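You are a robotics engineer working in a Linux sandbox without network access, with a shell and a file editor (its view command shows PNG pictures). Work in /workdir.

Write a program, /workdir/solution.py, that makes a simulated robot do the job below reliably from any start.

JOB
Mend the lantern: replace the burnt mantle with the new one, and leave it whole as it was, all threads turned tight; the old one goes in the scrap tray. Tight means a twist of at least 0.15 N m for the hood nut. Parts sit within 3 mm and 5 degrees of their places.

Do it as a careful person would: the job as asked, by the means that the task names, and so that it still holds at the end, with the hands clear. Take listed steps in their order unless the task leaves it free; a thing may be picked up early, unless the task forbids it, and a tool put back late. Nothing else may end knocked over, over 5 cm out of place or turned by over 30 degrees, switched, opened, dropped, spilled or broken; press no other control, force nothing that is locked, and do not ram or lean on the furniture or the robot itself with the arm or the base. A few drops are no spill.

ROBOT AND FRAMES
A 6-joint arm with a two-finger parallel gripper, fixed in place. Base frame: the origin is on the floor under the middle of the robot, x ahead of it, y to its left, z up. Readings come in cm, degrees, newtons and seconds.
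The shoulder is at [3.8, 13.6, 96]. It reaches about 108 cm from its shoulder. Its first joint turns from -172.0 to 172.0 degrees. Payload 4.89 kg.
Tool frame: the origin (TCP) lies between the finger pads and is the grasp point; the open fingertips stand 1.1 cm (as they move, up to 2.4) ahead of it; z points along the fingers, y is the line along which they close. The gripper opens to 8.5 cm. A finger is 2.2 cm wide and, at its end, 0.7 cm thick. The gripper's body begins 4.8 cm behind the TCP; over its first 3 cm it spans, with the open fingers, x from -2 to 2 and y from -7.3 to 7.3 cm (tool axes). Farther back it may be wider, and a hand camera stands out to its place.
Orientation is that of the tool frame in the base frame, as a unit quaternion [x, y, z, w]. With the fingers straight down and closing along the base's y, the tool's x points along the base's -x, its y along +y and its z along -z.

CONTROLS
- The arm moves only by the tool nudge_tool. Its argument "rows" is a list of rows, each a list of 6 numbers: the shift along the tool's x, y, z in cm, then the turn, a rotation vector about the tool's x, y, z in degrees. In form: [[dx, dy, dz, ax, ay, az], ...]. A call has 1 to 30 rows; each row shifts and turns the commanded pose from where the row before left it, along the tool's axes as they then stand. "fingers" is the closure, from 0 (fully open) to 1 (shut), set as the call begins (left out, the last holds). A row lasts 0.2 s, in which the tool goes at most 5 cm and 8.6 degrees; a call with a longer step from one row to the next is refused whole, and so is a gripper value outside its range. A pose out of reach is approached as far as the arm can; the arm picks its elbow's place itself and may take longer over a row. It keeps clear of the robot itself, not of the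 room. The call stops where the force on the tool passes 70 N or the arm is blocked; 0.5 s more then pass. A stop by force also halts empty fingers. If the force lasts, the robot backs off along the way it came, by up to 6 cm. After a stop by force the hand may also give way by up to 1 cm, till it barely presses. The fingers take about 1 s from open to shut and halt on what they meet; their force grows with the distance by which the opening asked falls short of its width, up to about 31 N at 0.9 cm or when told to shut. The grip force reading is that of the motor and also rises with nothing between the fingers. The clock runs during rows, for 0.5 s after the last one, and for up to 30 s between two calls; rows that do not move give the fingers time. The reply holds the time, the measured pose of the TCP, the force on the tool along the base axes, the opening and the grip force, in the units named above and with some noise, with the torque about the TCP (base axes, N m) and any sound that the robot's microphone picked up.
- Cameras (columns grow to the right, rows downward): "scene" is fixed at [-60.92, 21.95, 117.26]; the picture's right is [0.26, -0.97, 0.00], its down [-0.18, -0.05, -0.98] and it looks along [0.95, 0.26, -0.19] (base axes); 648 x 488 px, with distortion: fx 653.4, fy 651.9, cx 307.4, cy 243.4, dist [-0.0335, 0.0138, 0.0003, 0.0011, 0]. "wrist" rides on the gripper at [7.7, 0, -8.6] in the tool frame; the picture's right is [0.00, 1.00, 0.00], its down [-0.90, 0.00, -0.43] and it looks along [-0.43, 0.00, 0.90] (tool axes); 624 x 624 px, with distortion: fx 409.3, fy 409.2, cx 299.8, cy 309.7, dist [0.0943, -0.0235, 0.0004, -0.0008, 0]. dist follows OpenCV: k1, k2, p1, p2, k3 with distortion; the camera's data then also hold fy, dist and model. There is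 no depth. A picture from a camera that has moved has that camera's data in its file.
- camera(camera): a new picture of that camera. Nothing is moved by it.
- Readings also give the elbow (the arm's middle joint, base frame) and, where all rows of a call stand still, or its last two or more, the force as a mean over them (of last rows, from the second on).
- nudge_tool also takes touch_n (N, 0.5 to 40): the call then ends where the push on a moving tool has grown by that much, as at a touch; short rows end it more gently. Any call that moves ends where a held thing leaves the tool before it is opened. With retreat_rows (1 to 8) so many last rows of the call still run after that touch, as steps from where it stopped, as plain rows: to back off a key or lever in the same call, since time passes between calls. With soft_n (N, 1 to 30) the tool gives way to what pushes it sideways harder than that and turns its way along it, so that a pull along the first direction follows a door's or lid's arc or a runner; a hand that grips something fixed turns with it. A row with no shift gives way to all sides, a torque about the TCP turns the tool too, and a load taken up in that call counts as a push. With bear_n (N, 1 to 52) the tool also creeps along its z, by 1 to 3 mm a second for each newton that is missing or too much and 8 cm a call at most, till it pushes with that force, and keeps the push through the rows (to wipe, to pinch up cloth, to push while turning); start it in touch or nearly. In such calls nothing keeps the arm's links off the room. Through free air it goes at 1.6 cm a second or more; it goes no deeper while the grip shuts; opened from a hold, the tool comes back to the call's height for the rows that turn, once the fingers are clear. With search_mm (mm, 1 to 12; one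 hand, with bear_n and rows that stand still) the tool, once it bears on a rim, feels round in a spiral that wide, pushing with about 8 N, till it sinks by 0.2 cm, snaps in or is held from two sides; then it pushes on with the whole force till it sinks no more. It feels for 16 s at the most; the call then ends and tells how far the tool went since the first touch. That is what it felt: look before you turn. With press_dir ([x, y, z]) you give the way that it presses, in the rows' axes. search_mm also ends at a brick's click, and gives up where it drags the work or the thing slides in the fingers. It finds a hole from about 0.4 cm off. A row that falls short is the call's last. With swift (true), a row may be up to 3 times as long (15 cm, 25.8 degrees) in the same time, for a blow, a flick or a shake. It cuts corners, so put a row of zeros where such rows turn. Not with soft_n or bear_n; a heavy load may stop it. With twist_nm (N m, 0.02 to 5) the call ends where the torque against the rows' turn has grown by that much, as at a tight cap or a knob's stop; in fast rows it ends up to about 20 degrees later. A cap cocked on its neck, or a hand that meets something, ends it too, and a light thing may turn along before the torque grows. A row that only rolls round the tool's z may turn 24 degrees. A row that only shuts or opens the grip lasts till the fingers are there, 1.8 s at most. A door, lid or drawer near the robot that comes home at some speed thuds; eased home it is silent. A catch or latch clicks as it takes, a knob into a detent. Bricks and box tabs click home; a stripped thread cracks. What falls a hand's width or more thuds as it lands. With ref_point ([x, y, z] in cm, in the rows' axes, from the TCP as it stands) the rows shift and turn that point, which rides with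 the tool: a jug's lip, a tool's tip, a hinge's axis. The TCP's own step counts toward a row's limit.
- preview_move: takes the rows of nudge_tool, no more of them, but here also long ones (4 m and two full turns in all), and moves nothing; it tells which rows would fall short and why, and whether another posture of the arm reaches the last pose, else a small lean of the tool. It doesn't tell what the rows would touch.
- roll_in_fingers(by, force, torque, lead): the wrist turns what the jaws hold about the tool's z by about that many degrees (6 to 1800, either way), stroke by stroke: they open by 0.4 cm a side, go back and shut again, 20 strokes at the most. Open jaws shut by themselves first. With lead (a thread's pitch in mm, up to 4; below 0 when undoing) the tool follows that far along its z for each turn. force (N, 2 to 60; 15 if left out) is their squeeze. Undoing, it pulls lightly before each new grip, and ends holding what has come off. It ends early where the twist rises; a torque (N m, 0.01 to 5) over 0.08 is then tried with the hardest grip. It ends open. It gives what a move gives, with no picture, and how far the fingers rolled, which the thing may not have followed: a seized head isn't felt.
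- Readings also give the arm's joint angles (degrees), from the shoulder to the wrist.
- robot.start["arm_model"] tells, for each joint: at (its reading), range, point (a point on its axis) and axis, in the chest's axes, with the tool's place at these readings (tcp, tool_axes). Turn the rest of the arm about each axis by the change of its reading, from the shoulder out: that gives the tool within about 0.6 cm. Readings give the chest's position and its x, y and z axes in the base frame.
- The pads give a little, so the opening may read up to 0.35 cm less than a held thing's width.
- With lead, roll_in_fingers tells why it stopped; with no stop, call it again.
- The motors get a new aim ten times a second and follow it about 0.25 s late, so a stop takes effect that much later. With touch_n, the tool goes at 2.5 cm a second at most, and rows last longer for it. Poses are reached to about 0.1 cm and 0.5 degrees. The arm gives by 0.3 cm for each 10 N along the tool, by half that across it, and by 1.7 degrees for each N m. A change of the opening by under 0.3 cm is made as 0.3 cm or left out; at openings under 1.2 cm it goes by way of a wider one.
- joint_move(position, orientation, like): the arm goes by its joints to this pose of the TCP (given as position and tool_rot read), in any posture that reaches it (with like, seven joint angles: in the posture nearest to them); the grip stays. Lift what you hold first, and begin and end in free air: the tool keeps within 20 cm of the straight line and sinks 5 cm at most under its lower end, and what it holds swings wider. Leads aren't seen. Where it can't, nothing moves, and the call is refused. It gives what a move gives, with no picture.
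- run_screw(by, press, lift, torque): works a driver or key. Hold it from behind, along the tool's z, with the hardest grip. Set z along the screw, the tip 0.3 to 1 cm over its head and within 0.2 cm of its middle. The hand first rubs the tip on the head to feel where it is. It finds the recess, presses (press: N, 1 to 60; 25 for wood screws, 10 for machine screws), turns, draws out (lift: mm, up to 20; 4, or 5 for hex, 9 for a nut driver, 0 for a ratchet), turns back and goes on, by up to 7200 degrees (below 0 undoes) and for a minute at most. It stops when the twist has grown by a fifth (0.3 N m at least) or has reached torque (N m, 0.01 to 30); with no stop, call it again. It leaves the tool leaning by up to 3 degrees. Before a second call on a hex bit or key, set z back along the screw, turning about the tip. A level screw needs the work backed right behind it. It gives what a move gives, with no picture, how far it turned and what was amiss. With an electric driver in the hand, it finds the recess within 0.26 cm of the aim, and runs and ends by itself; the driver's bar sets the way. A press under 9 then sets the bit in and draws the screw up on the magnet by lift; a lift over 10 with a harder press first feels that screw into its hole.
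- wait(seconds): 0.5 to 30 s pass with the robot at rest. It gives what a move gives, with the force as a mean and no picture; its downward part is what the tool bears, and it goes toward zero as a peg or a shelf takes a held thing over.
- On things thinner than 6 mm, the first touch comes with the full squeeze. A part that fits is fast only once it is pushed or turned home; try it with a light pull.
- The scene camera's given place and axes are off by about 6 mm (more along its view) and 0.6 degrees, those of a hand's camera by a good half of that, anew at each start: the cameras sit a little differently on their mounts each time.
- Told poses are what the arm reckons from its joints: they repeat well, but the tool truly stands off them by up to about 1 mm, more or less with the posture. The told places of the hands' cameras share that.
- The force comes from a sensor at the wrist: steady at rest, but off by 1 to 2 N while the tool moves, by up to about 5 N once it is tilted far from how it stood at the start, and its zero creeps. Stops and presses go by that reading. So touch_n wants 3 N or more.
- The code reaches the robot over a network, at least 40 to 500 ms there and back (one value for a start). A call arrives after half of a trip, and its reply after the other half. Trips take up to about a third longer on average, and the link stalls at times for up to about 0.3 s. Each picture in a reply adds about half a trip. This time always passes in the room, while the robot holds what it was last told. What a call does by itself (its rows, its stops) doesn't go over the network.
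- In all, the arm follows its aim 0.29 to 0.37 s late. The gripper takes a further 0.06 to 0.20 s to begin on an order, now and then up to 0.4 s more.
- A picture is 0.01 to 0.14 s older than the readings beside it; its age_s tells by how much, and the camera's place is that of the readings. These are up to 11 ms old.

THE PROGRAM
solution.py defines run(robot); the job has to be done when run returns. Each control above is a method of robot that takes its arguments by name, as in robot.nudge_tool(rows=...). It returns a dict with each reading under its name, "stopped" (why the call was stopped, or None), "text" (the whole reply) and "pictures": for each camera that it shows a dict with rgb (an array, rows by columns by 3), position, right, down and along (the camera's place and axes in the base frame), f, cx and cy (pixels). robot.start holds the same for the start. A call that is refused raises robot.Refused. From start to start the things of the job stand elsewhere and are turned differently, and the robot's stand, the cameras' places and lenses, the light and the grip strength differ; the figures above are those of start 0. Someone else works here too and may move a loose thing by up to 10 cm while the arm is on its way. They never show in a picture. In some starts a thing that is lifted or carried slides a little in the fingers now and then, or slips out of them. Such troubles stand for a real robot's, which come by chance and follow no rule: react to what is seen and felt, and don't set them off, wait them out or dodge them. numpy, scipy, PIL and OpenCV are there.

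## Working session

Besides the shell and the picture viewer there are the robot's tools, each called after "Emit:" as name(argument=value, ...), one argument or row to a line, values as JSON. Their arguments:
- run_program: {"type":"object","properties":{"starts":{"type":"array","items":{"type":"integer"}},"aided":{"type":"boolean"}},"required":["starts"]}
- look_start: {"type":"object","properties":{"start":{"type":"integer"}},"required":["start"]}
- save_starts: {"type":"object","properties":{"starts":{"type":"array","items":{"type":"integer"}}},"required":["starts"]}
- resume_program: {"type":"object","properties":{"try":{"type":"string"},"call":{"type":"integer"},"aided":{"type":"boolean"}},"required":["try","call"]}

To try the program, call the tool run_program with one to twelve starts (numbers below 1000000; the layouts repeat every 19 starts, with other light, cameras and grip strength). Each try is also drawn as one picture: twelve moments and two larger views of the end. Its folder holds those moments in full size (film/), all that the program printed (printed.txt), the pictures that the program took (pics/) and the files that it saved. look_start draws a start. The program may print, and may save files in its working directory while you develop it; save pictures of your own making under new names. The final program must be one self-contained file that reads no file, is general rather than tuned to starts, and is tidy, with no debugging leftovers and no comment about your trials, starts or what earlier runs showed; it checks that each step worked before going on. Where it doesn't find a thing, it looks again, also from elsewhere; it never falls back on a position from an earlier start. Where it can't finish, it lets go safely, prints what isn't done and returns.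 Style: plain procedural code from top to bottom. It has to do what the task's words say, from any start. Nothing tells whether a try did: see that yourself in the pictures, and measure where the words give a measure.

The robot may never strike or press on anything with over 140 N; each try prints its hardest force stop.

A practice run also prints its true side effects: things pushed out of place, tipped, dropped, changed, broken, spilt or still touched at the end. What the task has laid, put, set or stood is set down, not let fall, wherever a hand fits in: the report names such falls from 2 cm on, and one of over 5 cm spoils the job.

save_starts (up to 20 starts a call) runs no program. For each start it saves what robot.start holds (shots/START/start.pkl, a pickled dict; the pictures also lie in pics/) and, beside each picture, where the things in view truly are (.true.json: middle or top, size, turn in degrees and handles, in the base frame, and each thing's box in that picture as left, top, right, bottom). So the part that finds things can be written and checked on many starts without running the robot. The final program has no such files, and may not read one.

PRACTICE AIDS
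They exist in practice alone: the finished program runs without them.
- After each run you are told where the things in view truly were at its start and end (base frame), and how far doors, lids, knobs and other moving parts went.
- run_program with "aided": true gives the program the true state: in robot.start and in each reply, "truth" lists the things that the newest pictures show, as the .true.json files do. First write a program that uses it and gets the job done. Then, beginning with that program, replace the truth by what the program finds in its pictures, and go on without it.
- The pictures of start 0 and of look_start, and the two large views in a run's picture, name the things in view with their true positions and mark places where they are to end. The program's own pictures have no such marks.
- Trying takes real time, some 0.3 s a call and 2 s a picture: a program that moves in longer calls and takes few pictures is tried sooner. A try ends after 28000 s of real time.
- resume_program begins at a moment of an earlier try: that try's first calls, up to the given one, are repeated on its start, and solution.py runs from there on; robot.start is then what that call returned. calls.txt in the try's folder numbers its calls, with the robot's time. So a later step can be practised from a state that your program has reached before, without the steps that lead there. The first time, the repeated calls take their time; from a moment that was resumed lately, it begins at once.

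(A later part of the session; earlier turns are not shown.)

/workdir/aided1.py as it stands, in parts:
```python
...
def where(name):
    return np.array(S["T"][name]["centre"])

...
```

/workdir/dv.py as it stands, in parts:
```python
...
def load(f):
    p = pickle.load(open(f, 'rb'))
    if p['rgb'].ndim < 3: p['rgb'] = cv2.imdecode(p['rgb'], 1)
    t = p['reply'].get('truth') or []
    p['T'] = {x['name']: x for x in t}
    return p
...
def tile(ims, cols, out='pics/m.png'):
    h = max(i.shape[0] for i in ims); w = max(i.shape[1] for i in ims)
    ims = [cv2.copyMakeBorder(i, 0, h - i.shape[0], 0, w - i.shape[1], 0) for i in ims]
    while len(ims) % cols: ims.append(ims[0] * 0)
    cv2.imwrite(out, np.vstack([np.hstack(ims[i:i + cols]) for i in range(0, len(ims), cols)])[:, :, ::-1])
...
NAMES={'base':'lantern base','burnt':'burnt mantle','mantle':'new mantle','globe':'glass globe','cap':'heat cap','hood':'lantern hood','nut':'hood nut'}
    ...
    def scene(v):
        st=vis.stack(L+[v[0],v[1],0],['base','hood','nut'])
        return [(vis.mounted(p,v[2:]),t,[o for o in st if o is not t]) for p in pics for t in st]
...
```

View /workdir/pics/m.png

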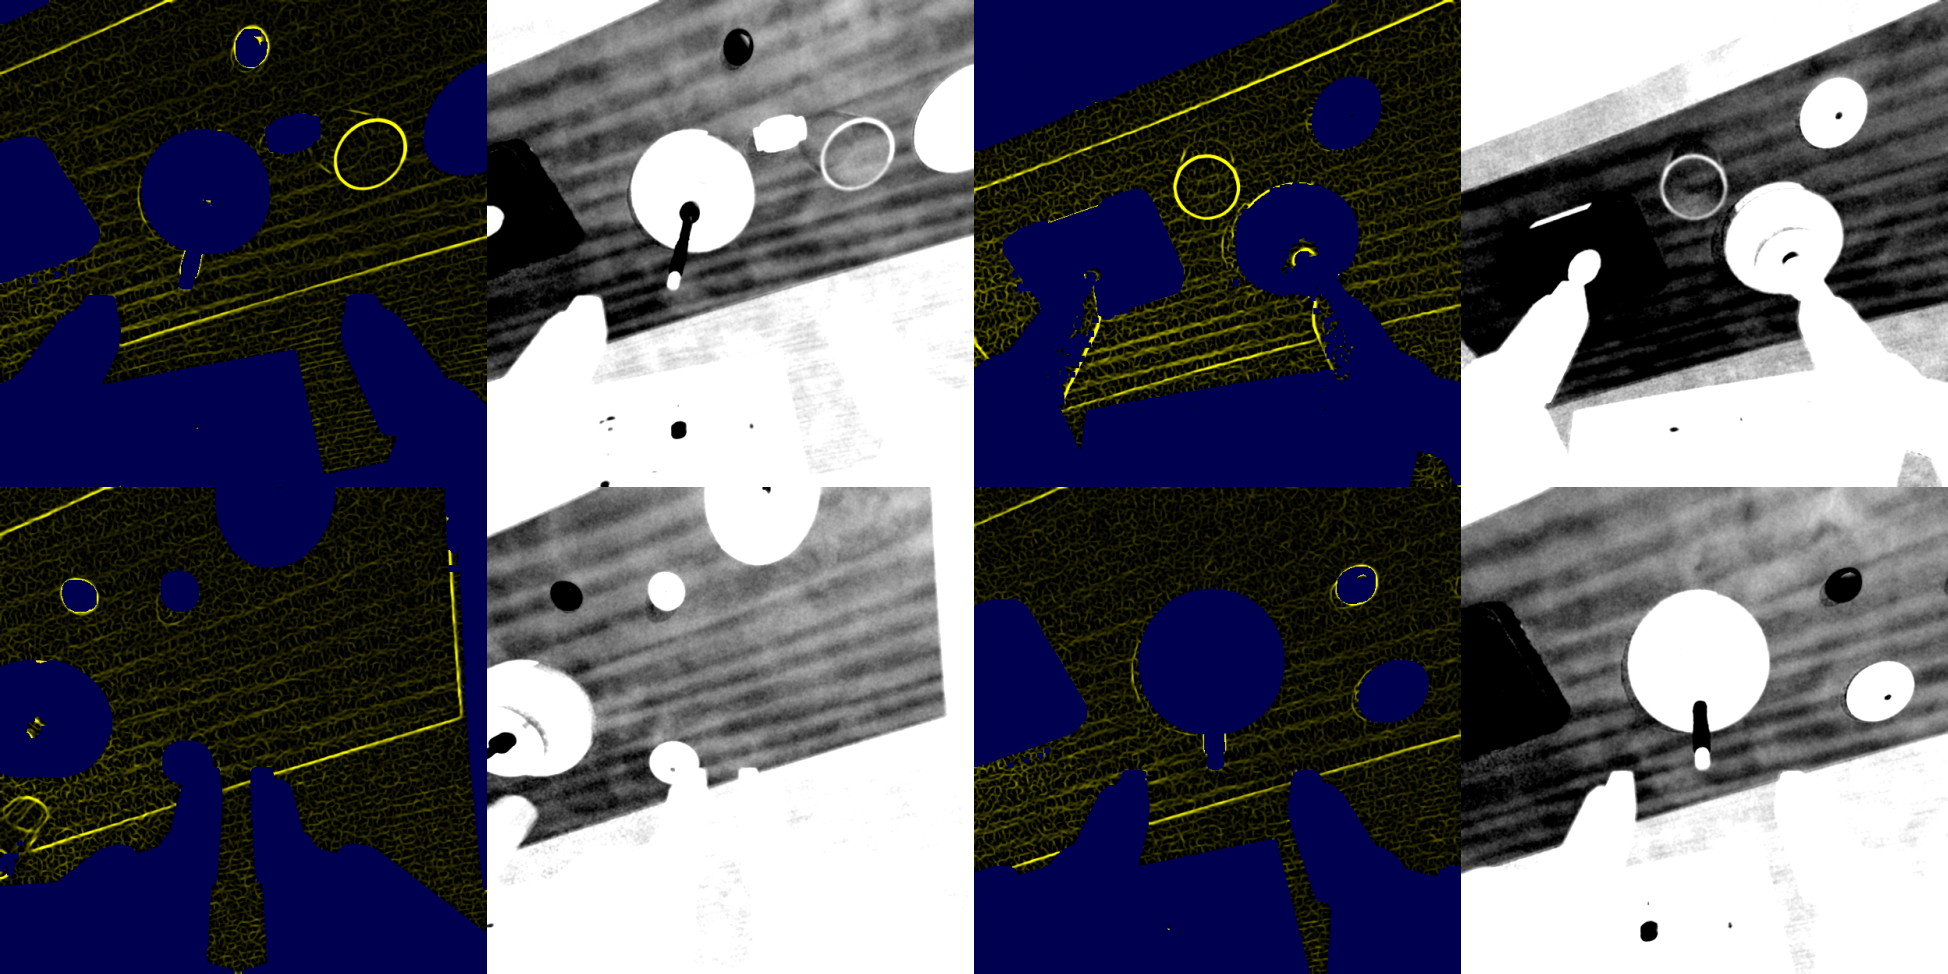

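```bash
cd /workdir && cat > main.py <<'EOF'
"""Replaces the burnt mantle of the gas lantern and puts the lantern together again.

The parts are found by fitting their turned shapes to the lines in the pictures. Lengths are in cm, angles in degrees.
"""
import cv2
import numpy as np
from scipy.optimize import least_squares
from scipy.spatial.transform import Rotation as Rot

UP = np.array([0.0, 0.0, 1.0])
STILL = [0.0] * 6

# Profiles of the turned parts: radius, height over the foot, and 1 where the edge is sharp.
SHAPES = {
    "base": [(0, 0, 0), (6.2, 0.03, 0), (6.28, 0.23, 0), (6.36, 2.68, 0), (6.22, 3.25, 0), (5.65, 3.85, 0),
             (4.6, 4.4, 0), (1.2, 4.8, 0), (1.2, 6.0, 0), (3.52, 6.02, 0), (3.61, 7.31, 1), (3.15, 7.31, 1),
             (2.92, 6.61, 0), (0.86, 6.6, 0), (0.87, 7.79, 0), (0.37, 7.8, 0), (0.39, 18.26, 0), (0.3, 18.4, 0),
             (0.3, 19.36, 0), (0.21, 19.51, 0), (0, 19.5, 0)],
    "mantle": [(0, 0.1, 0), (0.42, 0.1, 1), (1.05, 0, 1), (1.05, 0.5, 0), (1.38, 0.98, 0), (1.52, 1.78, 0),
               (1.52, 2.92, 0), (1.38, 3.72, 0), (1.05, 4.2, 0), (1.05, 4.7, 1), (0.42, 4.56, 1), (0, 4.55, 0)],
    "globe": [(0, 0, 0), (2.78, 0, 1), (2.78, 8.0, 1), (0, 8.0, 0)],
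    "cap": [(0, 0, 0), (2.49, 0.02, 1), (2.5, 0.6, 0), (2.95, 0.58, 1), (3.0, 0.91, 1), (1.38, 0.9, 0),
            (1.38, 2.3, 1), (0.44, 2.3, 1), (0, 2.29, 0)],
    "hood": [(0, 0.05, 0), (4.97, 0.05, 1), (4.98, 0.28, 0), (2.05, 1.81, 0), (2.06, 3.38, 1), (0.44, 3.4, 1),
             (0, 3.39, 0)],
    "nut": [(0, 0, 0), (0.32, 0, 1), (0.81, 0, 1), (0.8, 0.3, 0), (1.16, 0.28, 0), (1.19, 1.3, 0), (0.97, 1.6, 0),
            (0, 1.59, 0)],
}
SHAPES["burnt"] = SHAPES["mantle"]
HEIGHT = {name: max(z for _, z, _ in shape) for name, shape in SHAPES.items()}
RADIUS = {name: max(r for r, _, _ in shape) for name, shape in SHAPES.items()}
TITLE = {"base": "the lantern", "burnt": "the burnt mantle", "mantle": "the new mantle", "globe": "the globe",
         "cap": "the heat cap", "hood": "the hood", "nut": "the hood nut"}
# Height of each part's foot over the lantern's foot when it is in its place.
SEAT = {"base": 0.0, "burnt": 7.8, "mantle": 7.8, "globe": 6.6, "cap": 14.0, "hood": 15.1, "nut": 18.5}
# The tilts at which a part can come to rest.
RESTS = {"base": (0,), "burnt": (0, 90), "mantle": (0, 90), "globe": (0, 90), "cap": (0, 131, 180), "hood": (0, 180),
         "nut": (0, 90, 180)}
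# For a standing part: the height of the grip and the least height of the fingertips; the width that is held, the
# opening asked for and the one to come with; the leans of the hand with which it can go on and off the rod.
GRIP = {
    "nut": {"at": 0.8, "floor": 0.24, "width": 2.2, "ask": 0.0, "open": 4.5, "leans": (0,)},
    "hood": {"at": 2.6, "floor": 2.1, "width": 4.0, "ask": 0.0, "open": 6.5, "leans": (0, 15, 30)},
    "cap": {"at": 1.6, "floor": 1.24, "width": 2.6, "ask": 0.0, "open": 5.0, "leans": (0, 15, 30)},
    "globe": {"at": 7.7, "floor": 0.2, "width": 5.8, "ask": 5.3, "open": 8.5, "leans": (0, 15, 30)},
    "mantle": {"at": 2.35, "floor": 0.2, "width": 2.9, "ask": 2.4, "open": 5.5, "leans": (33,)},
}
GRIP["burnt"] = GRIP["mantle"]
LANTERN_TOP = 20.1
BOARD_THICKNESS = 1.5
TRAY_FLOOR, TRAY_RIM = 0.4, 3.0
PITCH = 0.1
TIGHT = 0.28
ROLL_LIMIT = 168
CELL = 0.04

SOLIDS = {}
S = {}


class Mishap(Exception):
    """A step didn't work; it is worth looking again and starting it over."""


class Unfinished(Exception):
    """The job can't be finished."""


# ---------------------------------------------------------------- geometry

def unit(v):
    return np.asarray(v, float) / np.linalg.norm(v)


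def heading(yaw):
    return np.array([np.cos(np.radians(yaw)), np.sin(np.radians(yaw)), 0.0])


def yaw_of(v):
    return np.degrees(np.arctan2(v[1], v[0]))


def turn(rotvec):
    return cv2.Rodrigues(np.radians(np.asarray(rotvec, float)))[0]


def down(yaw, lean=0.0):
    """Tool axes with the fingers down and leaning towards the yaw; the camera is on the opposite side."""
    return turn([0, 0, yaw]) @ turn([0, -lean, 0]) @ np.diag([-1.0, 1.0, -1.0])


def tip_ahead(width):
    """How far the fingertips stand ahead of the TCP at this opening."""
    return 1.1 + 5.3 * (np.sqrt(1 - (0.656 - (8.5 - width) / 11.43) ** 2) - 0.755)


def part(name, foot, axis=UP):
    return {"name": name, "foot": np.array(foot, float), "axis": np.array(axis, float)}


def stack(foot, names):
    return [part(name, foot + SEAT[name] * UP) for name in names]


def middle(thing):
    return thing["foot"] + thing["axis"] * HEIGHT[thing["name"]] / 2


def tilt_of(thing):
    return np.degrees(np.arccos(np.clip(thing["axis"][2], -1, 1)))


def extent(thing, way):
    """How far a part stands out from its middle along a direction."""
    along = thing["axis"] @ way
    across = np.sqrt(max(1 - along ** 2, 0))
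    return max((z - HEIGHT[thing["name"]] / 2) * along + r * across for r, z, _ in SHAPES[thing["name"]])


def shifted(thing, change):
    """A part shifted by the first three numbers and turned about its middle by the last three."""
    axis = turn(change[3:]) @ thing["axis"]
    return part(thing["name"], middle(thing) + change[:3] - axis * HEIGHT[thing["name"]] / 2, axis)


def beyond(area, points):
    """How far points lie outside a level rectangle; negative inside it."""
    return (np.abs((points[..., :2] - area["centre"]) @ area["axes"]) - area["half"]).max(-1)


def ground(points):
    """Height of the table, board or tray under the points."""
    z = S["lantern"][2] - BOARD_THICKNESS * (beyond(S["board"], points) > 0)
    return z if S["tray"] is None else z + TRAY_FLOOR * (beyond(S["tray"], points) < -1)


def resting(name, place, axis=UP):
    """A part with its middle over a place, come to rest on what is there."""
    thing = part(name, [0, 0, 0], axis)
    centre = [place[0], place[1], ground(place) + extent(thing, -UP)]
    return part(name, centre - middle(thing), axis)


def level_grid(centre, radius, step):
    g = np.arange(-radius, radius + step / 2, step)
    return centre + np.stack(np.meshgrid(g, g, [0.0]), -1)[:, :, 0]


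# ---------------------------------------------------------------- pictures

def project(pic, points):
    d = (points - pic["eye"]) @ pic["axes"]
    depth = np.maximum(d[..., 2], 0.1)
    x, y = np.clip(d[..., 0] / depth, -1.3, 1.3), np.clip(d[..., 1] / depth, -1.3, 1.3)
    k1, k2, p1, p2, k3 = pic["dist"]
    r2 = x * x + y * y
    g = 1 + r2 * (k1 + r2 * (k2 + r2 * k3))
    return np.stack([pic["cx"] + pic["f"] * (x * g + 2 * p1 * x * y + p2 * (r2 + 2 * x * x)),
                     pic["cy"] + pic["fy"] * (y * g + p1 * (r2 + 2 * y * y) + 2 * p2 * x * y)], -1)


def rays(pic, pixels):
    lens = np.array([[pic["f"], 0, pic["cx"]], [0, pic["fy"], pic["cy"]], [0, 0, 1]])
    xy = cv2.undistortPoints(np.asarray(pixels, float).reshape(-1, 1, 2), lens, pic["dist"])[:, 0]
    d = np.column_stack([xy, np.ones(len(xy))]) @ pic["axes"].T
    return d / np.linalg.norm(d, axis=1, keepdims=True)


def sample(image, pixels):
    flat = pixels.reshape(-1, 2).astype(np.float32)
    n = len(flat)
    flat = np.pad(flat, ((0, 512 - n % 512), (0, 0))).reshape(-1, 512, 2)
    out = cv2.remap(image, flat, None, cv2.INTER_LINEAR, borderMode=cv2.BORDER_CONSTANT)
    return out.reshape((-1,) + image.shape[2:])[:n].reshape(pixels.shape[:-1] + image.shape[2:])


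def mounted(pic, fix):
    """The picture with its camera shifted and turned by the correction of its mount."""
    return dict(pic, eye=pic["told_eye"] + pic["told_axes"] @ fix[:3], axes=pic["told_axes"] @ turn(fix[3:]))


def prepare(raw, hand=None):
    """Makes colour ratios, a map of edges and a map of the glass's bluish ridges from a picture."""
    u, _, v = np.linalg.svd(np.column_stack([raw["right"], raw["down"], raw["along"]]))
    pic = {"f": raw["f"], "fy": raw.get("fy", raw["f"]), "cx": raw["cx"], "cy": raw["cy"], "hand": hand,
           "dist": np.array(raw.get("dist", np.zeros(5)), float), "size": np.array(raw["rgb"].shape[1::-1]),
           "told_eye": np.array(raw["position"], float), "told_axes": u @ v}
    rgb = raw["rgb"].astype(np.float32)
    soft = cv2.GaussianBlur(rgb, (0, 0), 0.9)
    logs = np.log(soft + 8)
    pic["colour"] = np.dstack([logs[..., 0] - logs[..., 1], logs[..., 2] - logs[..., 1], logs.mean(2)])
    level = cv2.GaussianBlur(rgb, (0, 0), 4) + 15
    mix = np.array([[0.15, 0.15, 0.15], [1, -1, 0], [0, -1, 1]], np.float32).T
    gx = (cv2.Sobel(soft, cv2.CV_32F, 1, 0, scale=0.125) / level) @ mix
    gy = (cv2.Sobel(soft, cv2.CV_32F, 0, 1, scale=0.125) / level) @ mix
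    pic["edge"] = np.dstack([(gx * gx).sum(2), 2 * (gx * gy).sum(2), (gy * gy).sum(2)]) / 0.03 ** 2
    blue = cv2.GaussianBlur(pic["colour"][..., 1] - 0.5 * pic["colour"][..., 0], (0, 0), 1.6)
    pic["ridge"] = np.dstack([cv2.Sobel(blue, cv2.CV_32F, dx, dy, scale=scale)
                              for dx, dy, scale in ((2, 0, -25), (1, 1, -50), (0, 2, -25))])
    return mounted(pic, np.zeros(6))


def strength(pic, name, pixels, normals):
    """Strength of the part's kind of line across the normals; about 1 for a clear one."""
    t = sample(pic["ridge" if name == "globe" else "edge"], pixels)
    nx, ny = normals[..., 0], normals[..., 1]
    s = np.maximum(t[..., 0] * nx * nx + t[..., 1] * nx * ny + t[..., 2] * ny * ny, 0)
    return s if name == "globe" else np.sqrt(s)


def inside(thing, points):
    name = thing["name"]
    if name not in SOLIDS:
        corners = np.round(np.array(SHAPES[name])[:, :2] / CELL).astype(np.int32) + [0, 3]
        solid = np.zeros((corners[:, 1].max() + 4, corners[:, 0].max() + 4), np.uint8)
        SOLIDS[name] = cv2.erode(cv2.fillPoly(solid, [corners], 1), np.ones((3, 3), np.uint8)) > 0
    solid = SOLIDS[name]
    d = points - thing["foot"]
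    z = d @ thing["axis"]
    r = np.sqrt(np.maximum((d * d).sum(-1) - z * z, 0))
    return solid[np.clip(z / CELL + 3.5, 0, solid.shape[0] - 1).astype(int),
                 np.clip(r / CELL + 0.5, 0, solid.shape[1] - 1).astype(int)]


def in_view(pic, points):
    """Which points are in the picture and not behind the gripper."""
    pixels = project(pic, points)
    seen = ((pixels >= 4) & (pixels < pic["size"] - 4)).all(-1)
    if pic["hand"] is None:
        return seen
    p, R, width = pic["hand"]
    eye, d = (pic["eye"] - p) @ R, (points - pic["eye"]) @ R
    d = np.where(np.abs(d) < 1e-6, 1e-6, d)
    tip, h = tip_ahead(width), width / 2
    boxes = [((-2.1, -9, -20), (2.1, 9, -4.6))]
    for x, y0, y1, z in ((1.25, h - 0.08, h + 0.95, tip + 0.15), (1.0, h + 0.5, h + 1.5, tip - 1.0),
                         (1.5, h - 0.2, h + 2.0, tip - 3.4), (1.5, h, h + 4.2, tip - 4.2),
                         (2.15, min(h - 0.3, 1.3), 9, tip - 5.3)):
        boxes += [((-x, y0, -20), (x, y1, z)), ((-x, -y1, -20), (x, -y0, z))]
    for low, high in boxes:
        a, b = (np.array(low) - eye) / d, (np.array(high) - eye) / d
        enter, leave = np.minimum(a, b).max(-1), np.maximum(a, b).min(-1)
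        seen &= ~((enter < leave) & (enter < 1) & (leave > 0))
    return seen


def in_sight(pic, points, things):
    """Which points are in view and not behind any of the things, glass apart."""
    seen = in_view(pic, points)
    to_eye = pic["eye"] - points[seen]
    steps = np.r_[np.arange(0.12, 4, 0.14), np.arange(4, 24, 0.25)]
    way = points[seen, None] + (to_eye / np.linalg.norm(to_eye, axis=1, keepdims=True))[:, None] * steps[:, None]
    free = np.ones(len(way), bool)
    for thing in things:
        if thing["name"] != "globe":
            free &= ~inside(thing, way).any(1)
    seen[seen] = free
    return seen


def outline(pic, thing, others, gap=4.0):
    """A part's visible outline points, from its foot and a gap in pixels apart, and their normals in the picture."""
    shape = np.array(SHAPES[thing["name"]], float)
    across = unit(np.cross([0.0, 1.0, 0.0] if abs(thing["axis"][1]) < 0.9 else [1.0, 0.0, 0.0], thing["axis"]))
    axes = np.array([across, np.cross(thing["axis"], across), thing["axis"]])
    eye = axes @ (pic["eye"] - thing["foot"])
    rho, bearing = max(np.hypot(eye[0], eye[1]), 1e-6), np.arctan2(eye[1], eye[0])
    nr, nz = np.diff(shape[:, 1]), -np.diff(shape[:, 0])
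    points, tangents = [], []
    for i in range(1, len(shape) - 1):
        r, z, sharp = shape[i]
        spacing = gap * np.hypot(rho, eye[2] - z) / pic["f"]
        a = np.linspace(0, 2 * np.pi, int(max(2 * np.pi * r / spacing, 8)), endpoint=False)
        below, above = (nr[j] * (rho * np.cos(a - bearing) - r) + nz[j] * (eye[2] - z) > 0 for j in (i - 1, i))
        if thing["name"] == "globe":
            a = a[below if i == 1 else above]
        else:
            a = a[(below != above) | (below & (sharp > 0))]
        points.append(np.column_stack([r * np.cos(a), r * np.sin(a), z + 0 * a]))
        tangents.append(np.column_stack([-np.sin(a), np.cos(a), 0 * a]))
        limb = (r - nz[i] * (eye[2] - z) / nr[i]) / rho if abs(nr[i]) > 0.2 else 2
        if abs(limb) < 1 and (thing["name"] != "globe" or tilt_of(thing) > 45):
            for a in (bearing + np.arccos(limb), bearing - np.arccos(limb)):
                ends = np.array([[q[0] * np.cos(a), q[0] * np.sin(a), q[1]] for q in shape[i:i + 2]])
                n = int(np.linalg.norm(np.diff(project(pic, thing["foot"] + ends @ axes), axis=0)) / gap + 0.5)
                points.append(ends[0] + np.outer((np.arange(n) + 0.5) / max(n, 1), ends[1] - ends[0]))
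                tangents.append(np.tile(unit(ends[1] - ends[0]), (n, 1)))
    arms, tangents = np.vstack(points) @ axes, np.vstack(tangents) @ axes
    seen = in_sight(pic, thing["foot"] + arms, [thing, *others])
    arms, tangents = arms[seen], tangents[seen]
    along = project(pic, thing["foot"] + arms + 0.02 * tangents) - project(pic, thing["foot"] + arms)
    return arms, along[:, ::-1] * [1, -1] / (np.linalg.norm(along, axis=1, keepdims=True) + 1e-9)


def match(pic, thing, others, reach):
    """Finds for each outline point the best line within reach (pixels): where it is, its weight and how far off."""
    arms, normals = outline(pic, thing, others)
    pixels = project(pic, thing["foot"] + arms)
    s = np.arange(-reach - 0.5, reach + 0.6, 0.5)
    line = pixels[:, None] + normals[:, None] * s[:, None]
    side = 1.5 * normals[:, None, ::-1] * [1, -1]
    g = sum(strength(pic, thing["name"], line + k * side, normals[:, None]) for k in (-1, 0, 1)) / 3
    peak = (g[:, 1:-1] >= g[:, :-2]) & (g[:, 1:-1] > g[:, 2:])
    k = np.argmax(peak * np.sqrt(g[:, 1:-1]) * np.exp(-(s[1:-1] / reach) ** 2), 1)
    i = np.arange(len(k))
    a, b, c = g[i, k], g[i, k + 1], g[i, k + 2]
    off = s[k + 1] + 0.25 * np.clip((c - a) / np.maximum(2 * b - a - c, 1e-6), -1, 1)
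    return arms, normals, pixels + normals * off[:, None], peak[i, k] * np.clip(b / 0.8, 0, 1), off


def views(pic, things, others=()):
    return [(pic, thing, [o for o in [*things, *others] if o is not thing]) for thing in things]


def share_on_lines(scene):
    found = [match(*view, 3) for view in scene]
    good = np.concatenate([(weight > 0.4) & (np.abs(off) < 1.5) for _, _, _, weight, off in found])
    return good.sum() / max(len(good), 20)


def fit(scene, sigma, reaches=(6, 4, 2.5, 2)):
    """Fits the numbers that scene() turns into views to the pictures' lines; they are expected within sigma of zero.

    Returns the numbers and the share of the outlines that then lies on lines."""
    x = np.zeros(len(sigma))
    for reach in reaches:
        before = scene(x)
        found = [match(*view, reach) for view in before]

        def misses(v):
            out = [v / sigma]
            for (pic, thing, _), (_, was, _), (arms, normals, goal, weight, _) in zip(scene(v), before, found):
                points = thing["foot"] + arms + np.cross(np.cross(was["axis"], thing["axis"]), arms)
                e = ((project(pic, points) - goal) * normals).sum(1) / (0.3 * reach)
                out.append(weight * np.sign(e) * np.sqrt(np.log1p(e * e)))
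            return np.concatenate(out)

        x = least_squares(misses, x, x_scale=sigma, max_nfev=6).x
    return x, share_on_lines(scene(x))


def refit(pic, things, ways, others=(), reaches=(6, 4, 2.5, 2)):
    """Moves things together along the ways (shifts and turns of a likely size) till they fit the picture."""
    ways = np.array(ways, float)
    x, score = fit(lambda v: views(pic, [shifted(t, v @ ways) for t in things], others), np.ones(len(ways)), reaches)
    return [shifted(t, x @ ways) for t in things], score


def slide_to_lines(pic, thing, others, radius):
    """The part shifted level, within the radius, to where most of its outline lies on lines, and how well it does."""
    arms, normals = outline(pic, thing, others, gap=6.0)
    step = 1.7 * np.linalg.norm(pic["eye"] - middle(thing)) / pic["f"]
    shifts = level_grid(np.zeros(3), radius, max(step, radius / 25)).reshape(-1, 3)
    pixels = project(pic, thing["foot"] + shifts[:, None] + arms)
    scores = np.tanh(strength(pic, thing["name"], pixels, normals) / 1.5).sum(1) / max(len(arms), 15)
    return part(thing["name"], thing["foot"] + shifts[np.argmax(scores)], thing["axis"]), scores.max()


def coloured_like(pic, name, points):
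    """From 0 to 1, how far the colour at the points is that of a part, the tray or the board."""
    red, blue, light = np.moveaxis(sample(pic["colour"], project(pic, points)) - S["wood"], -1, 0)
    grey = (blue > 0.23) & (np.abs(red + 0.17) < 0.16)
    like = {"board": (red > -0.06) & (red < 0.15) & (blue > -0.25) & (blue < 0.085), "tray": red > 0.4,
            "base": red < -0.33, "hood": red < -0.33, "nut": np.clip(-blue / 0.2 - 0.8, 0, 1) * (red < 0.35),
            "cap": grey, "mantle": grey & (light > -0.05), "burnt": grey & (light < 0.05)}[name]
    return (like * in_view(pic, points)).astype(np.float32)


# ---------------------------------------------------------------- finding things in pictures

def spot_lantern(pic):
    """The foot of the whole lantern, from its green tank and hood, anywhere within the arm's reach; or None."""
    red, blue, _ = np.moveaxis(pic["colour"], -1, 0)
    green = (np.clip((-red - 0.08) / 0.15, 0, 1) * (blue < 0)).astype(np.float32)
    pixels = np.argwhere(green[::3, ::3] > 0.5)[:, ::-1] * 3
    if len(pixels) < 20:
        return None
    aims = rays(pic, pixels[::len(pixels) // 600 + 1])
    front = -aims * [1, 1, 0] / np.linalg.norm(aims[:, :2], axis=1, keepdims=True)
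    probes = np.array([(r * np.cos(a), r * np.sin(a), z, weight) for a in np.radians(np.arange(-90, 91, 22.5))
                       for r, z, weight in ((5.8, 2, 1), (4.4, 15.4, 1), (7.2, 0.5, -1))]
                      + [(0, y, z, -1.5) for y, z in ((-5.9, 15.3), (5.9, 15.3), (-7.2, 2.5), (7.2, 2.5), (0, 19.3))])
    arms = probes[:, :1] * front[:, None] + probes[:, 1:2] * np.cross(UP, front)[:, None] + probes[:, 2:3] * UP
    feet = pic["eye"] + aims * np.geomspace(20, 300, 70)[:, None, None] - 16.5 * UP
    scores = sample(green, project(pic, feet[:, :, None] + arms)) @ probes[:, 3]
    scores[np.linalg.norm(feet - S["shoulder"], axis=2) > 110] = -np.inf
    best, best_score = None, 0.6
    for _ in range(3):
        foot = feet[np.unravel_index(np.argmax(scores), scores.shape)]
        scores[np.linalg.norm(feet - foot, axis=2) < 4] = -np.inf
        far = np.linalg.norm(foot - pic["eye"])
        reaches = [reach for reach in (16, 10, 6, 4) if reach < 1.5 * pic["f"] / far] + [2.5, 2]
        things, score = refit(pic, stack(foot, ["base", "hood", "nut"]), 0.05 * far * np.eye(3, 6), reaches=reaches)
        if score > best_score:
            best, best_score = things[0]["foot"], score
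    return best


def spot_area(pics, name, height):
    """The level rectangle round the largest patch with the colour of the board or the tray; or None."""
    cells = level_grid(S["lantern"] + height * UP, 60, 0.5)
    mask = np.max([coloured_like(pic, name, cells) for pic in pics], axis=0).astype(np.uint8)
    count, labels, stats, _ = cv2.connectedComponentsWithStats(cv2.morphologyEx(mask, cv2.MORPH_OPEN, np.ones((3, 3))))
    if count < 2:
        return None
    patch = cells[labels == 1 + np.argmax(stats[1:, cv2.CC_STAT_AREA])][:, :2]
    centre, size, angle = cv2.minAreaRect(patch.astype(np.float32))
    angle += 90 * (size[1] > size[0])
    angle += 180 * (heading(angle + 90) @ (S["lantern"] - S["shoulder"]) < 0)
    return {"centre": np.array(centre), "axes": np.array([heading(angle), heading(angle + 90)])[:, :2].T,
            "half": np.sort(size)[::-1] / 2 + 0.25}


def spot_tray(pics):
    tray = spot_area(pics, "tray", TRAY_RIM)
    return tray if tray is not None and np.abs(tray["half"] - [8.5, 6.5]).max() < 1.7 else None


def known_things(but=None):
    things = stack(S["lantern"], ["base"] + S["on_rod"]) + list(S["loose"].values())
    return [thing for thing in things if thing["name"] != but]


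def fit_resting(pic, thing):
    """Fits a part that rests on the board, the table or the tray to a picture."""
    ways = [[1, 0, 0, 0, 0, 0], [0, 1, 0, 0, 0, 0]] + [[0, 0, 0, 0, 0, 15]] * bool(10 < tilt_of(thing) < 170)
    (thing,), score = refit(pic, [thing], ways, known_things(but=thing["name"]), reaches=(4, 2.5, 2))
    if thing["name"] not in ("globe", "base"):
        score *= min(coloured_like(pic, thing["name"], level_grid(middle(thing), 0.6 * RADIUS[thing["name"]], 0.2))
                     .mean() / 0.25, 1)
    return thing, score


def likely_places(pic, name):
    """Places on and round the board that are worth a closer search for a part, and how far round them to search."""
    cells = level_grid(np.r_[S["board"]["centre"], 0], S["board"]["half"][0] + 8, 0.25)
    cells[..., 2] = ground(cells) + min(HEIGHT[name] / 2, 3)
    allowed = (beyond(S["board"], cells) < 12) & in_view(pic, cells)
    if name == "globe":
        return cells[::28, ::28][allowed[::28, ::28]], 3.7
    for other in known_things(but=name):
        if other["name"] != "globe" and name != "base":
            allowed &= np.linalg.norm((cells - middle(other))[..., :2], axis=2) > 0.9 * RADIUS[other["name"]]
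    like = coloured_like(pic, name, cells)
    inner, outer = (int(4 * k * RADIUS[name]) | 1 for k in (1.6, 4))
    peaks = (cv2.blur(like, (inner, inner)) - 0.8 * cv2.blur(like, (outer, outer))) * allowed
    places = []
    while len(places) < 4 and peaks.max() > 0.2:
        places.append(cells[np.unravel_index(np.argmax(peaks), peaks.shape)])
        peaks[np.linalg.norm(cells - places[-1], axis=2) < 1.5 * RADIUS[name]] = 0
    return places, 0.7 + 0.4 * RADIUS[name]


def best_pose(pic, name, places, radius, tilts):
    """The pose of a resting part near the places that fits the picture best, and its score."""
    yaws = range(0, 180 if name in ("mantle", "burnt", "globe") else 360, 15)
    axes = [turn(tilt * heading(yaw + 90)) @ UP for tilt in tilts for yaw in (yaws if tilt % 180 else [0])]
    others = known_things(but=name)
    guesses = [slide_to_lines(pic, resting(name, place, axis), others, radius) for place in places for axis in axes]
    guesses.sort(key=lambda guess: -guess[1])
    fits = [fit_resting(pic, resting(name, middle(thing), thing["axis"])) for thing, _ in guesses[:4]]
    return max(fits, key=lambda found: found[1], default=(None, 0))


def spot_part(pic, name):
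    """A part that stands or lies anywhere in the picture; or None."""
    places, radius = likely_places(pic, name)
    thing, score = best_pose(pic, name, places, radius, [0])
    if score < 0.9:
        thing, score = max((thing, score), best_pose(pic, name, places, radius, RESTS[name][1:]), key=lambda f: f[1])
    S["score"] = score
    return thing if score > 0.7 else None
EOF
cat > dv2.py <<'EOF'
import pickle, glob, cv2, numpy as np, time, importlib
from scipy.spatial.transform import Rotation as Rot
from dv import load, tile, NAMES
import main as M
S=M.S
np.set_printoptions(precision=2,suppress=True,linewidth=200)
FX=pickle.load(open('fix2.pkl','rb'))
def getpic(f, fix=None):
    p=load(f); r=p['reply']
    hand=(np.array(r['position']),Rot.from_quat(r['tool_rot']).as_matrix(),r['gripper_width']) if 'tool_rot' in r and p['rgb'].shape[0]==624 else None
    q=M.prepare(p,hand); q['T']=p['T']; q['rgb']=p['rgb']
    return q if fix is None else M.mounted(q,fix)
def draw(pic, views, sc=2, crop=None):
    im=cv2.resize(pic['rgb'],None,fx=sc,fy=sc,interpolation=cv2.INTER_CUBIC)
    for _,th,oth in views:
        arms,n,goal,w,sh=M.match(pic,th,oth,3)
        for u,ww,s in zip(M.project(pic,th['foot']+arms),w,sh):
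            cv2.circle(im,tuple(np.round((u+0.5)*sc-0.5).astype(int)),1,(255,255,0) if ww>0.4 and abs(s)<1.5 else (255,0,255),-1)
    return im if crop is None else im[max(int(crop[1]*sc),0):int(crop[3]*sc),max(int(crop[0]*sc),0):int(crop[2]*sc)]
def setup(run):
    ps=[getpic(f,FX[run]) for f in sorted(glob.glob(f'{run}/00[13456]_*.pkl'))]
    L=np.array(ps[1]['T']['hood nut']['centre']); L[2]=73.5
    S.update(lantern=L,shoulder=np.array([6,0,96.]),on_rod=['burnt','globe','cap','hood','nut'],loose={},tray=None)
    ring=np.array([L+11*M.heading(a) for a in range(0,360,6)])
    S['wood']=np.median(np.vstack([M.sample(p['colour'],M.project(p,ring[M.in_view(p,ring)])) for p in ps]),0)
    S['board']=M.spot_area(ps,'board',0); S['tray']=M.spot_tray(ps)
    return ps,L
def sync(p):
    S['on_rod']=[];S['loose']={}
    T=p['T']
    if 'lantern base' in T: S['lantern']=np.r_[T['lantern base']['centre'][:2],73.5]
    for n,N in NAMES.items():
        if n=='base' or N not in T: continue
        c=np.array(T[N]['centre'])
        if abs(c[2]-73.5-M.SEAT[n]-M.HEIGHT[n]/2)<0.25 and np.linalg.norm((c-S['lantern'])[:2])<0.6: S['on_rod'].append(n)
        elif c[2]<74.1+M.HEIGHT[n]/2: S['loose'][n]=M.resting(n,c)
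EOF
cat > t6.py <<'EOF'
from dv2 import *
for run in sorted(glob.glob('runs/01[23]_*')):
    t=time.time(); ps,L=setup(run); b,tr=S['board'],S['tray']
    print(run[-3:],'board',b['centre']-L[:2],b['half'],b['axes'][:,1],'tray',tr and (tr['centre']-L[:2],tr['half']),round(time.time()-t,1),end=' ')
    c=np.array([p['T']['new mantle']['centre'] for p in ps if 'new mantle' in p['T']][0])
    for p in ps:
        th=M.spot_part(p,'mantle'); print('-' if th is None else f"{np.linalg.norm((M.middle(th)-c)[:2]):.2f}/{M.tilt_of(th):.0f}",f"({S['score']:.2f})",end=' ')
    print(round(time.time()-t,1))
EOF
python3 t6.py
```

```text
rt0 board [1.5 0. ] [39.25 16.75] [0. 1.] tray (array([21.  , -5.25]), array([8.75, 6.5 ])) 0.8 0.03/0 (0.93) 0.01/0 (0.91) - (0.62) 0.02/0 (0.94) 0.07/0 (0.95) 3.0
t11 board [2.75 0.  ] [39.   16.75] [0. 1.] tray (array([21.25, -5.25]), array([9. , 6.5])) 0.8 0.02/0 (0.92) - (0.45) - (0.41) - (0.48) 0.13/0 (0.89) 3.8
rt3 board [1.75 0.  ] [40.   16.75] [0. 1.] tray (array([21.5 , -5.25]), array([8.75, 6.5 ])) 0.8 0.02/0 (0.95) - (0.60) - (0.29) - (0.68) - (0.35) 3.7
rt8 board [ 1.5 -0. ] [40.75 16.75] [0. 1.] tray (array([21.5 , -5.25]), array([8.75, 6.5 ])) 0.7 0.06/0 (0.90) 0.02/0 (0.95) - (0.43) 0.01/0 (0.93) 26.17/90 (0.73) 3.3
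rt1 board [-0.25  0.  ] [43.   16.75] [0. 1.] tray (array([21.  , -5.25]), array([8.75, 6.5 ])) 0.7 0.03/0 (0.90) 0.03/0 (0.94) - (0.51) 0.02/0 (0.97) - (0.46) 3.5
t10 board [-0.  0.] [43.75 16.75] [0. 1.] tray (array([21.  , -5.25]), array([8.75, 6.5 ])) 0.8 0.03/0 (0.86) 0.02/0 (0.95) - (0.48) 0.03/0 (0.93) 0.08/0 (0.93) 3.5
t12 board [1.5 0. ] [40.75 16.75] [0. 1.] tray (array([21.  , -5.25]), array([8.75, 6.5 ])) 0.8 0.03/0 (0.96) 61.44/0 (0.83) - (0.48) - (0.57) - (0.53) 3.7
t13 board [2. 0.] [38.25 16.75] [0. 1.] tray (array([21.  , -5.25]), array([8.75, 6.5 ])) 0.7 0.02/0 (0.88) 0.02/0 (0.92) - (0.45) 0.01/0 (0.90) 0.06/0 (0.90) 3.6
t14 board [1.5 0. ] [40.25 16.75] [0. 1.] tray (array([21.  , -5.25]), array([8.75, 6.5 ])) 0.7 0.01/0 (0.88) 0.02/0 (0.95) - (0.54) - (0.67) 0.17/0 (0.95) 3.4
rt4 board [0.75 0.  ] [41.   16.75] [0. 1.] tray (array([21.  , -5.25]), array([8.75, 6.5 ])) 0.7 0.03/0 (0.94) 0.03/0 (0.94) - (0.40) 0.03/0 (0.97) 0.09/0 (0.90) 3.3
rt5 board [0.25 0.  ] [36.5  16.75] [0. 1.] tray (array([21.25, -5.25]), array([8.5, 6.5])) 0.7 0.05/0 (0.96) - (0.53) - (0.52) - (0.67) - (0.46) 3.2
rt6 board [1.5 0. ] [41.75 16.75] [0. 1.] tray (array([21.  , -5.25]), array([8.75, 6.5 ])) 0.7 0.01/0 (0.90) 0.01/0 (0.97) 0.09/0 (0.94) - (0.57) 0.06/0 (0.92) 3.2
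rt7 board [-0.25  0.  ] [43.   16.75] [0. 1.] tray (array([21.25, -5.  ]), array([9.  , 6.25])) 0.7 0.04/0 (0.87) - (0.51) - (0.54) - (0.60) 0.12/0 (0.97) 3.6
rt9 board [1. 0.] [39.75 16.75] [0. 1.] tray (array([21.25, -5.25]), array([9. , 6.5])) 0.7 0.02/0 (0.91) - (0.49) - (0.69) - (0.60) - (0.45) 3.4
```

```bash
cd /workdir && cat > t7.py <<'EOF'
from dv2 import *
import sys
ims=[];stat={}
for run in sorted(glob.glob('runs/01[23]_*'))[int(sys.argv[1])::2]:
    ps,L=setup(run)
    for f in [f'{run}/002_over.pkl',f'{run}/003_cal.pkl',f'{run}/006_cal.pkl']+sorted(glob.glob(f'{run}/*_lost.pkl')+glob.glob(f'{run}/*_mantle_target.pkl')+glob.glob(f'{run}/*_cap_target.pkl')):
        p=getpic(f,FX[run]); sync(p)
        if 'cal' in f or 'over' in f: S['on_rod']=['burnt','globe','cap','hood','nut']
        loose=dict(S['loose'])
        for n in ('mantle','burnt','globe','cap','hood','nut'):
            if n in S['on_rod'] and 'cal' in f and n!='nut': continue
            t=time.time(); th=M.spot_part(p,n); t=time.time()-t
            vis=n in loose and M.in_sight(p,M.level_grid(M.middle(loose[n]),M.RADIUS[n],0.5).reshape(-1,3),M.known_things(n)).mean()>0.85
            e=None if th is None else (np.linalg.norm((M.middle(th)-M.middle(loose[n]))[:2]) if n in loose else 99)
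            kind='ok' if e is not None and e<0.5 else 'false' if e is not None else 'miss' if vis else 'none'
            stat.setdefault((n,kind),[]).append(S['score']); stat.setdefault((n,'time'),[]).append(t)
            if kind in('false','miss') or (kind=='ok' and M.tilt_of(th)>1):
                print(f[9:-4],n,kind,round(S['score'],2),None if th is None else ((M.middle(th)-L).round(1),round(M.tilt_of(th))))
                x=th or loose[n]; u=M.project(p,M.middle(x)); ims.append(draw(p,M.views(p,[x],M.known_things(n)),2,(u[0]-70,u[1]-70,u[0]+70,u[1]+70)))
for k in sorted(stat): print(k,len(stat[k]),np.percentile(stat[k],[0,10,50,90,100]))
pickle.dump(ims,open(f'/tmp/ims{sys.argv[1]}.pkl','wb'))
EOF
export OMP_NUM_THREADS=1; (python3 t7.py 0 > /tmp/o0 2>&1 & python3 t7.py 1 > /tmp/o1 2>&1; wait); cat /tmp/o0; grep -v "^(" /tmp/o1; python3 -c "
from dv2 import *
tile(pickle.load(open('/tmp/ims0.pkl','rb'))+pickle.load(open('/tmp/ims1.pkl','rb')),7)"
```

```text
start0/002_over hood false 0.72 (array([-2.3, -1.6,  1.7]), 180)
start0/031_mantle_target globe false 0.73 (array([17.2, -6.6,  3.2]), 90)
start0/043_cap_target burnt false 0.86 (array([4.2, 4.1, 1.5]), 90)
start0/043_cap_target globe false 0.77 (array([17.3, -6.3,  3.2]), 90)
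start3/002_over hood false 0.72 (array([-2.4, -1.6,  1.7]), 180)
start3/031_mantle_target burnt ok 0.74 (array([22.2, -5.1,  1.9]), 90)
start3/031_mantle_target cap false 0.71 (array([2.6, 3.1, 2.1]), 131)
start3/037_lost mantle ok 1.0 (array([-10.3,  -2.7,   1.5]), 90)
start1/002_over globe false 0.96 (array([17.8, -4.2,  3.2]), 90)
start1/031_mantle_target hood false 0.7 (array([-21.4,  -6.3,   1.7]), 180)
start1/043_cap_target globe false 0.71 (array([17.2, -5.7,  3.2]), 90)
start12/002_over globe false 0.71 (array([15.2, -6.6,  3.2]), 90)
start12/002_over hood false 0.72 (array([-2.4, -1.5,  1.7]), 180)
start12/003_cal mantle false 0.83 (array([23.6, 27.8,  0.8]), 0)
start12/031_mantle_target globe false 0.7 (array([17.2, -6.5,  3.2]), 90)
start14/031_mantle_target nut miss 0.34 None
start14/036_lost globe false 0.91 (array([-22.3, -19.4,   1.3]), 90)
start5/002_over globe false 0.86 (array([17.7, -4.1,  3.2]), 90)
start5/042_lost hood false 0.72 (array([ 2.8, -1.2,  1.7]), 180)
start5/044_lost hood false 0.77 (array([3.2, 0. , 1.7]), 0)
start5/044_lost nut false 0.75 (array([-21.7,   1.3,   1.2]), 90)
start7/002_over cap false 0.7 (array([14. , 25.6,  0.6]), 131)
('burnt', 'false') 1 [0.86 0.86 0.86 0.86 0.86]
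('burnt', 'none') 12 [0.27 0.32 0.59 0.65 0.67]
('burnt', 'ok') 12 [0.7  0.74 0.84 0.87 0.93]
('burnt', 'time') 25 [0.41 0.55 0.64 0.74 0.91]
('cap', 'false') 2 [0.7  0.71 0.71 0.71 0.71]
('cap', 'none') 11 [0.44 0.45 0.5  0.6  0.63]
('cap', 'ok') 12 [0.82 0.88 0.97 1.   1.  ]
('cap', 'time') 25 [0.41 0.42 0.91 1.07 1.18]
('globe', 'false') 8 [0.7  0.7  0.75 0.92 0.96]
('globe', 'none') 10 [0.5  0.5  0.58 0.68 0.69]
('globe', 'ok') 7 [0.85 0.92 1.   1.   1.  ]
('globe', 'time') 25 [0.31 0.34 3.02 3.88 4.15]
('hood', 'false') 6 [0.7  0.71 0.72 0.75 0.77]
('hood', 'none') 13 [0.16 0.22 0.54 0.68 0.7 ]
('hood', 'ok') 6 [0.94 0.94 1.   1.   1.  ]
('hood', 'time') 25 [0.41 0.42 0.49 0.62 0.66]
('mantle', 'false') 1 [0.83 0.83 0.83 0.83 0.83]
('mantle', 'none') 18 [0.35 0.46 0.53 0.66 0.69]
('mantle', 'ok') 20 [0.91 0.92 0.94 0.97 1.  ]
('mantle', 'time') 39 [0.38 0.39 0.59 0.71 0.92]
('nut', 'false') 1 [0.75 0.75 0.75 0.75 0.75]
('nut', 'miss') 1 [0.34 0.34 0.34 0.34 0.34]
('nut', 'none') 28 [0.   0.   0.   0.32 0.68]
('nut', 'ok') 9 [0.83 0.85 1.   1.   1.  ]
('nut', 'time') 39 [0.28 0.33 0.54 0.64 0.82]
start11/002_over globe false 0.75 (array([15.2, -8.3,  3.2]), 90)
start11/031_mantle_target globe false 0.72 (array([17.2, -6.5,  3.2]), 90)
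start11/043_cap_target globe false 0.73 (array([17.2, -6.4,  3.2]), 90)
start8/006_cal mantle false 0.73 (array([ 6.7, 21.7,  0. ]), 90)
start8/031_mantle_target globe false 0.79 (array([17.2, -6.5,  3.2]), 90)
start8/031_mantle_target hood false 0.72 (array([-21.6,  -7.4,   1.7]), 180)
start8/043_cap_target globe false 0.71 (array([17.2, -6.3,  3.2]), 90)
start8/047_lost globe false 0.88 (array([ 7.5, 23.3,  1.3]), 90)
start10/002_over globe false 0.96 (array([-20.5, -23.2,   1.3]), 90)
start10/031_mantle_target globe false 0.77 (array([17.2, -6.3,  3.2]), 90)
start10/043_cap_target globe false 0.75 (array([17.2, -6.3,  3.2]), 90)
start10/043_cap_target nut false 0.88 (array([2.9, 7.5, 1.2]), 90)
start13/002_over globe false 0.78 (array([15.2, -7.5,  3.2]), 90)
start13/031_mantle_target globe false 0.8 (array([17.2, -6.4,  3.2]), 90)
start13/043_cap_target globe false 0.73 (array([17.2, -6.4,  3.2]), 90)
start13/043_cap_target hood false 0.78 (array([-21.4,  -7.4,   1.7]), 180)
start4/002_over globe false 0.72 (array([-0.8, -0.8,  4. ]), 0)
start4/002_over hood false 0.75 (array([-2.3, -1.6,  1.7]), 180)
start4/031_mantle_target globe false 0.76 (array([17.2, -6.4,  3.2]), 90)
start4/043_cap_target mantle false 0.81 (array([-1. ,  5.5,  1.5]), 90)
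start4/043_cap_target globe false 0.78 (array([17.2, -6.3,  3.2]), 90)
start4/043_cap_target cap false 0.75 (array([-0.9,  3.9,  2.1]), 131)
start6/002_over globe false 0.95 (array([17.8, -5.1,  3.2]), 90)
start9/031_mantle_target burnt ok 0.72 (array([22.2, -5.2,  1.9]), 90)
start9/031_mantle_target globe false 0.72 (array([17.2, -5.6,  3.2]), 90)
start9/043_cap_target mantle false 0.75 (array([15.3, 19.8,  0. ]), 90)
start9/043_cap_target globe false 0.8 (array([17.2, -6.3,  3.2]), 90)
start9/043_cap_target cap false 0.85 (array([3.6, 2.8, 2.1]), 131)
start9/060_lost hood false 0.76 (array([7.1, 6. , 1.7]), 180)
start9/061_lost mantle false 0.75 (array([10.1, 25.3,  0.8]), 0)
start9/061_lost hood false 0.76 (array([11.1,  4. ,  1.7]), 0)
start9/062_lost hood false 0.75 (array([1.4, 3.3, 1.7]), 180)
```

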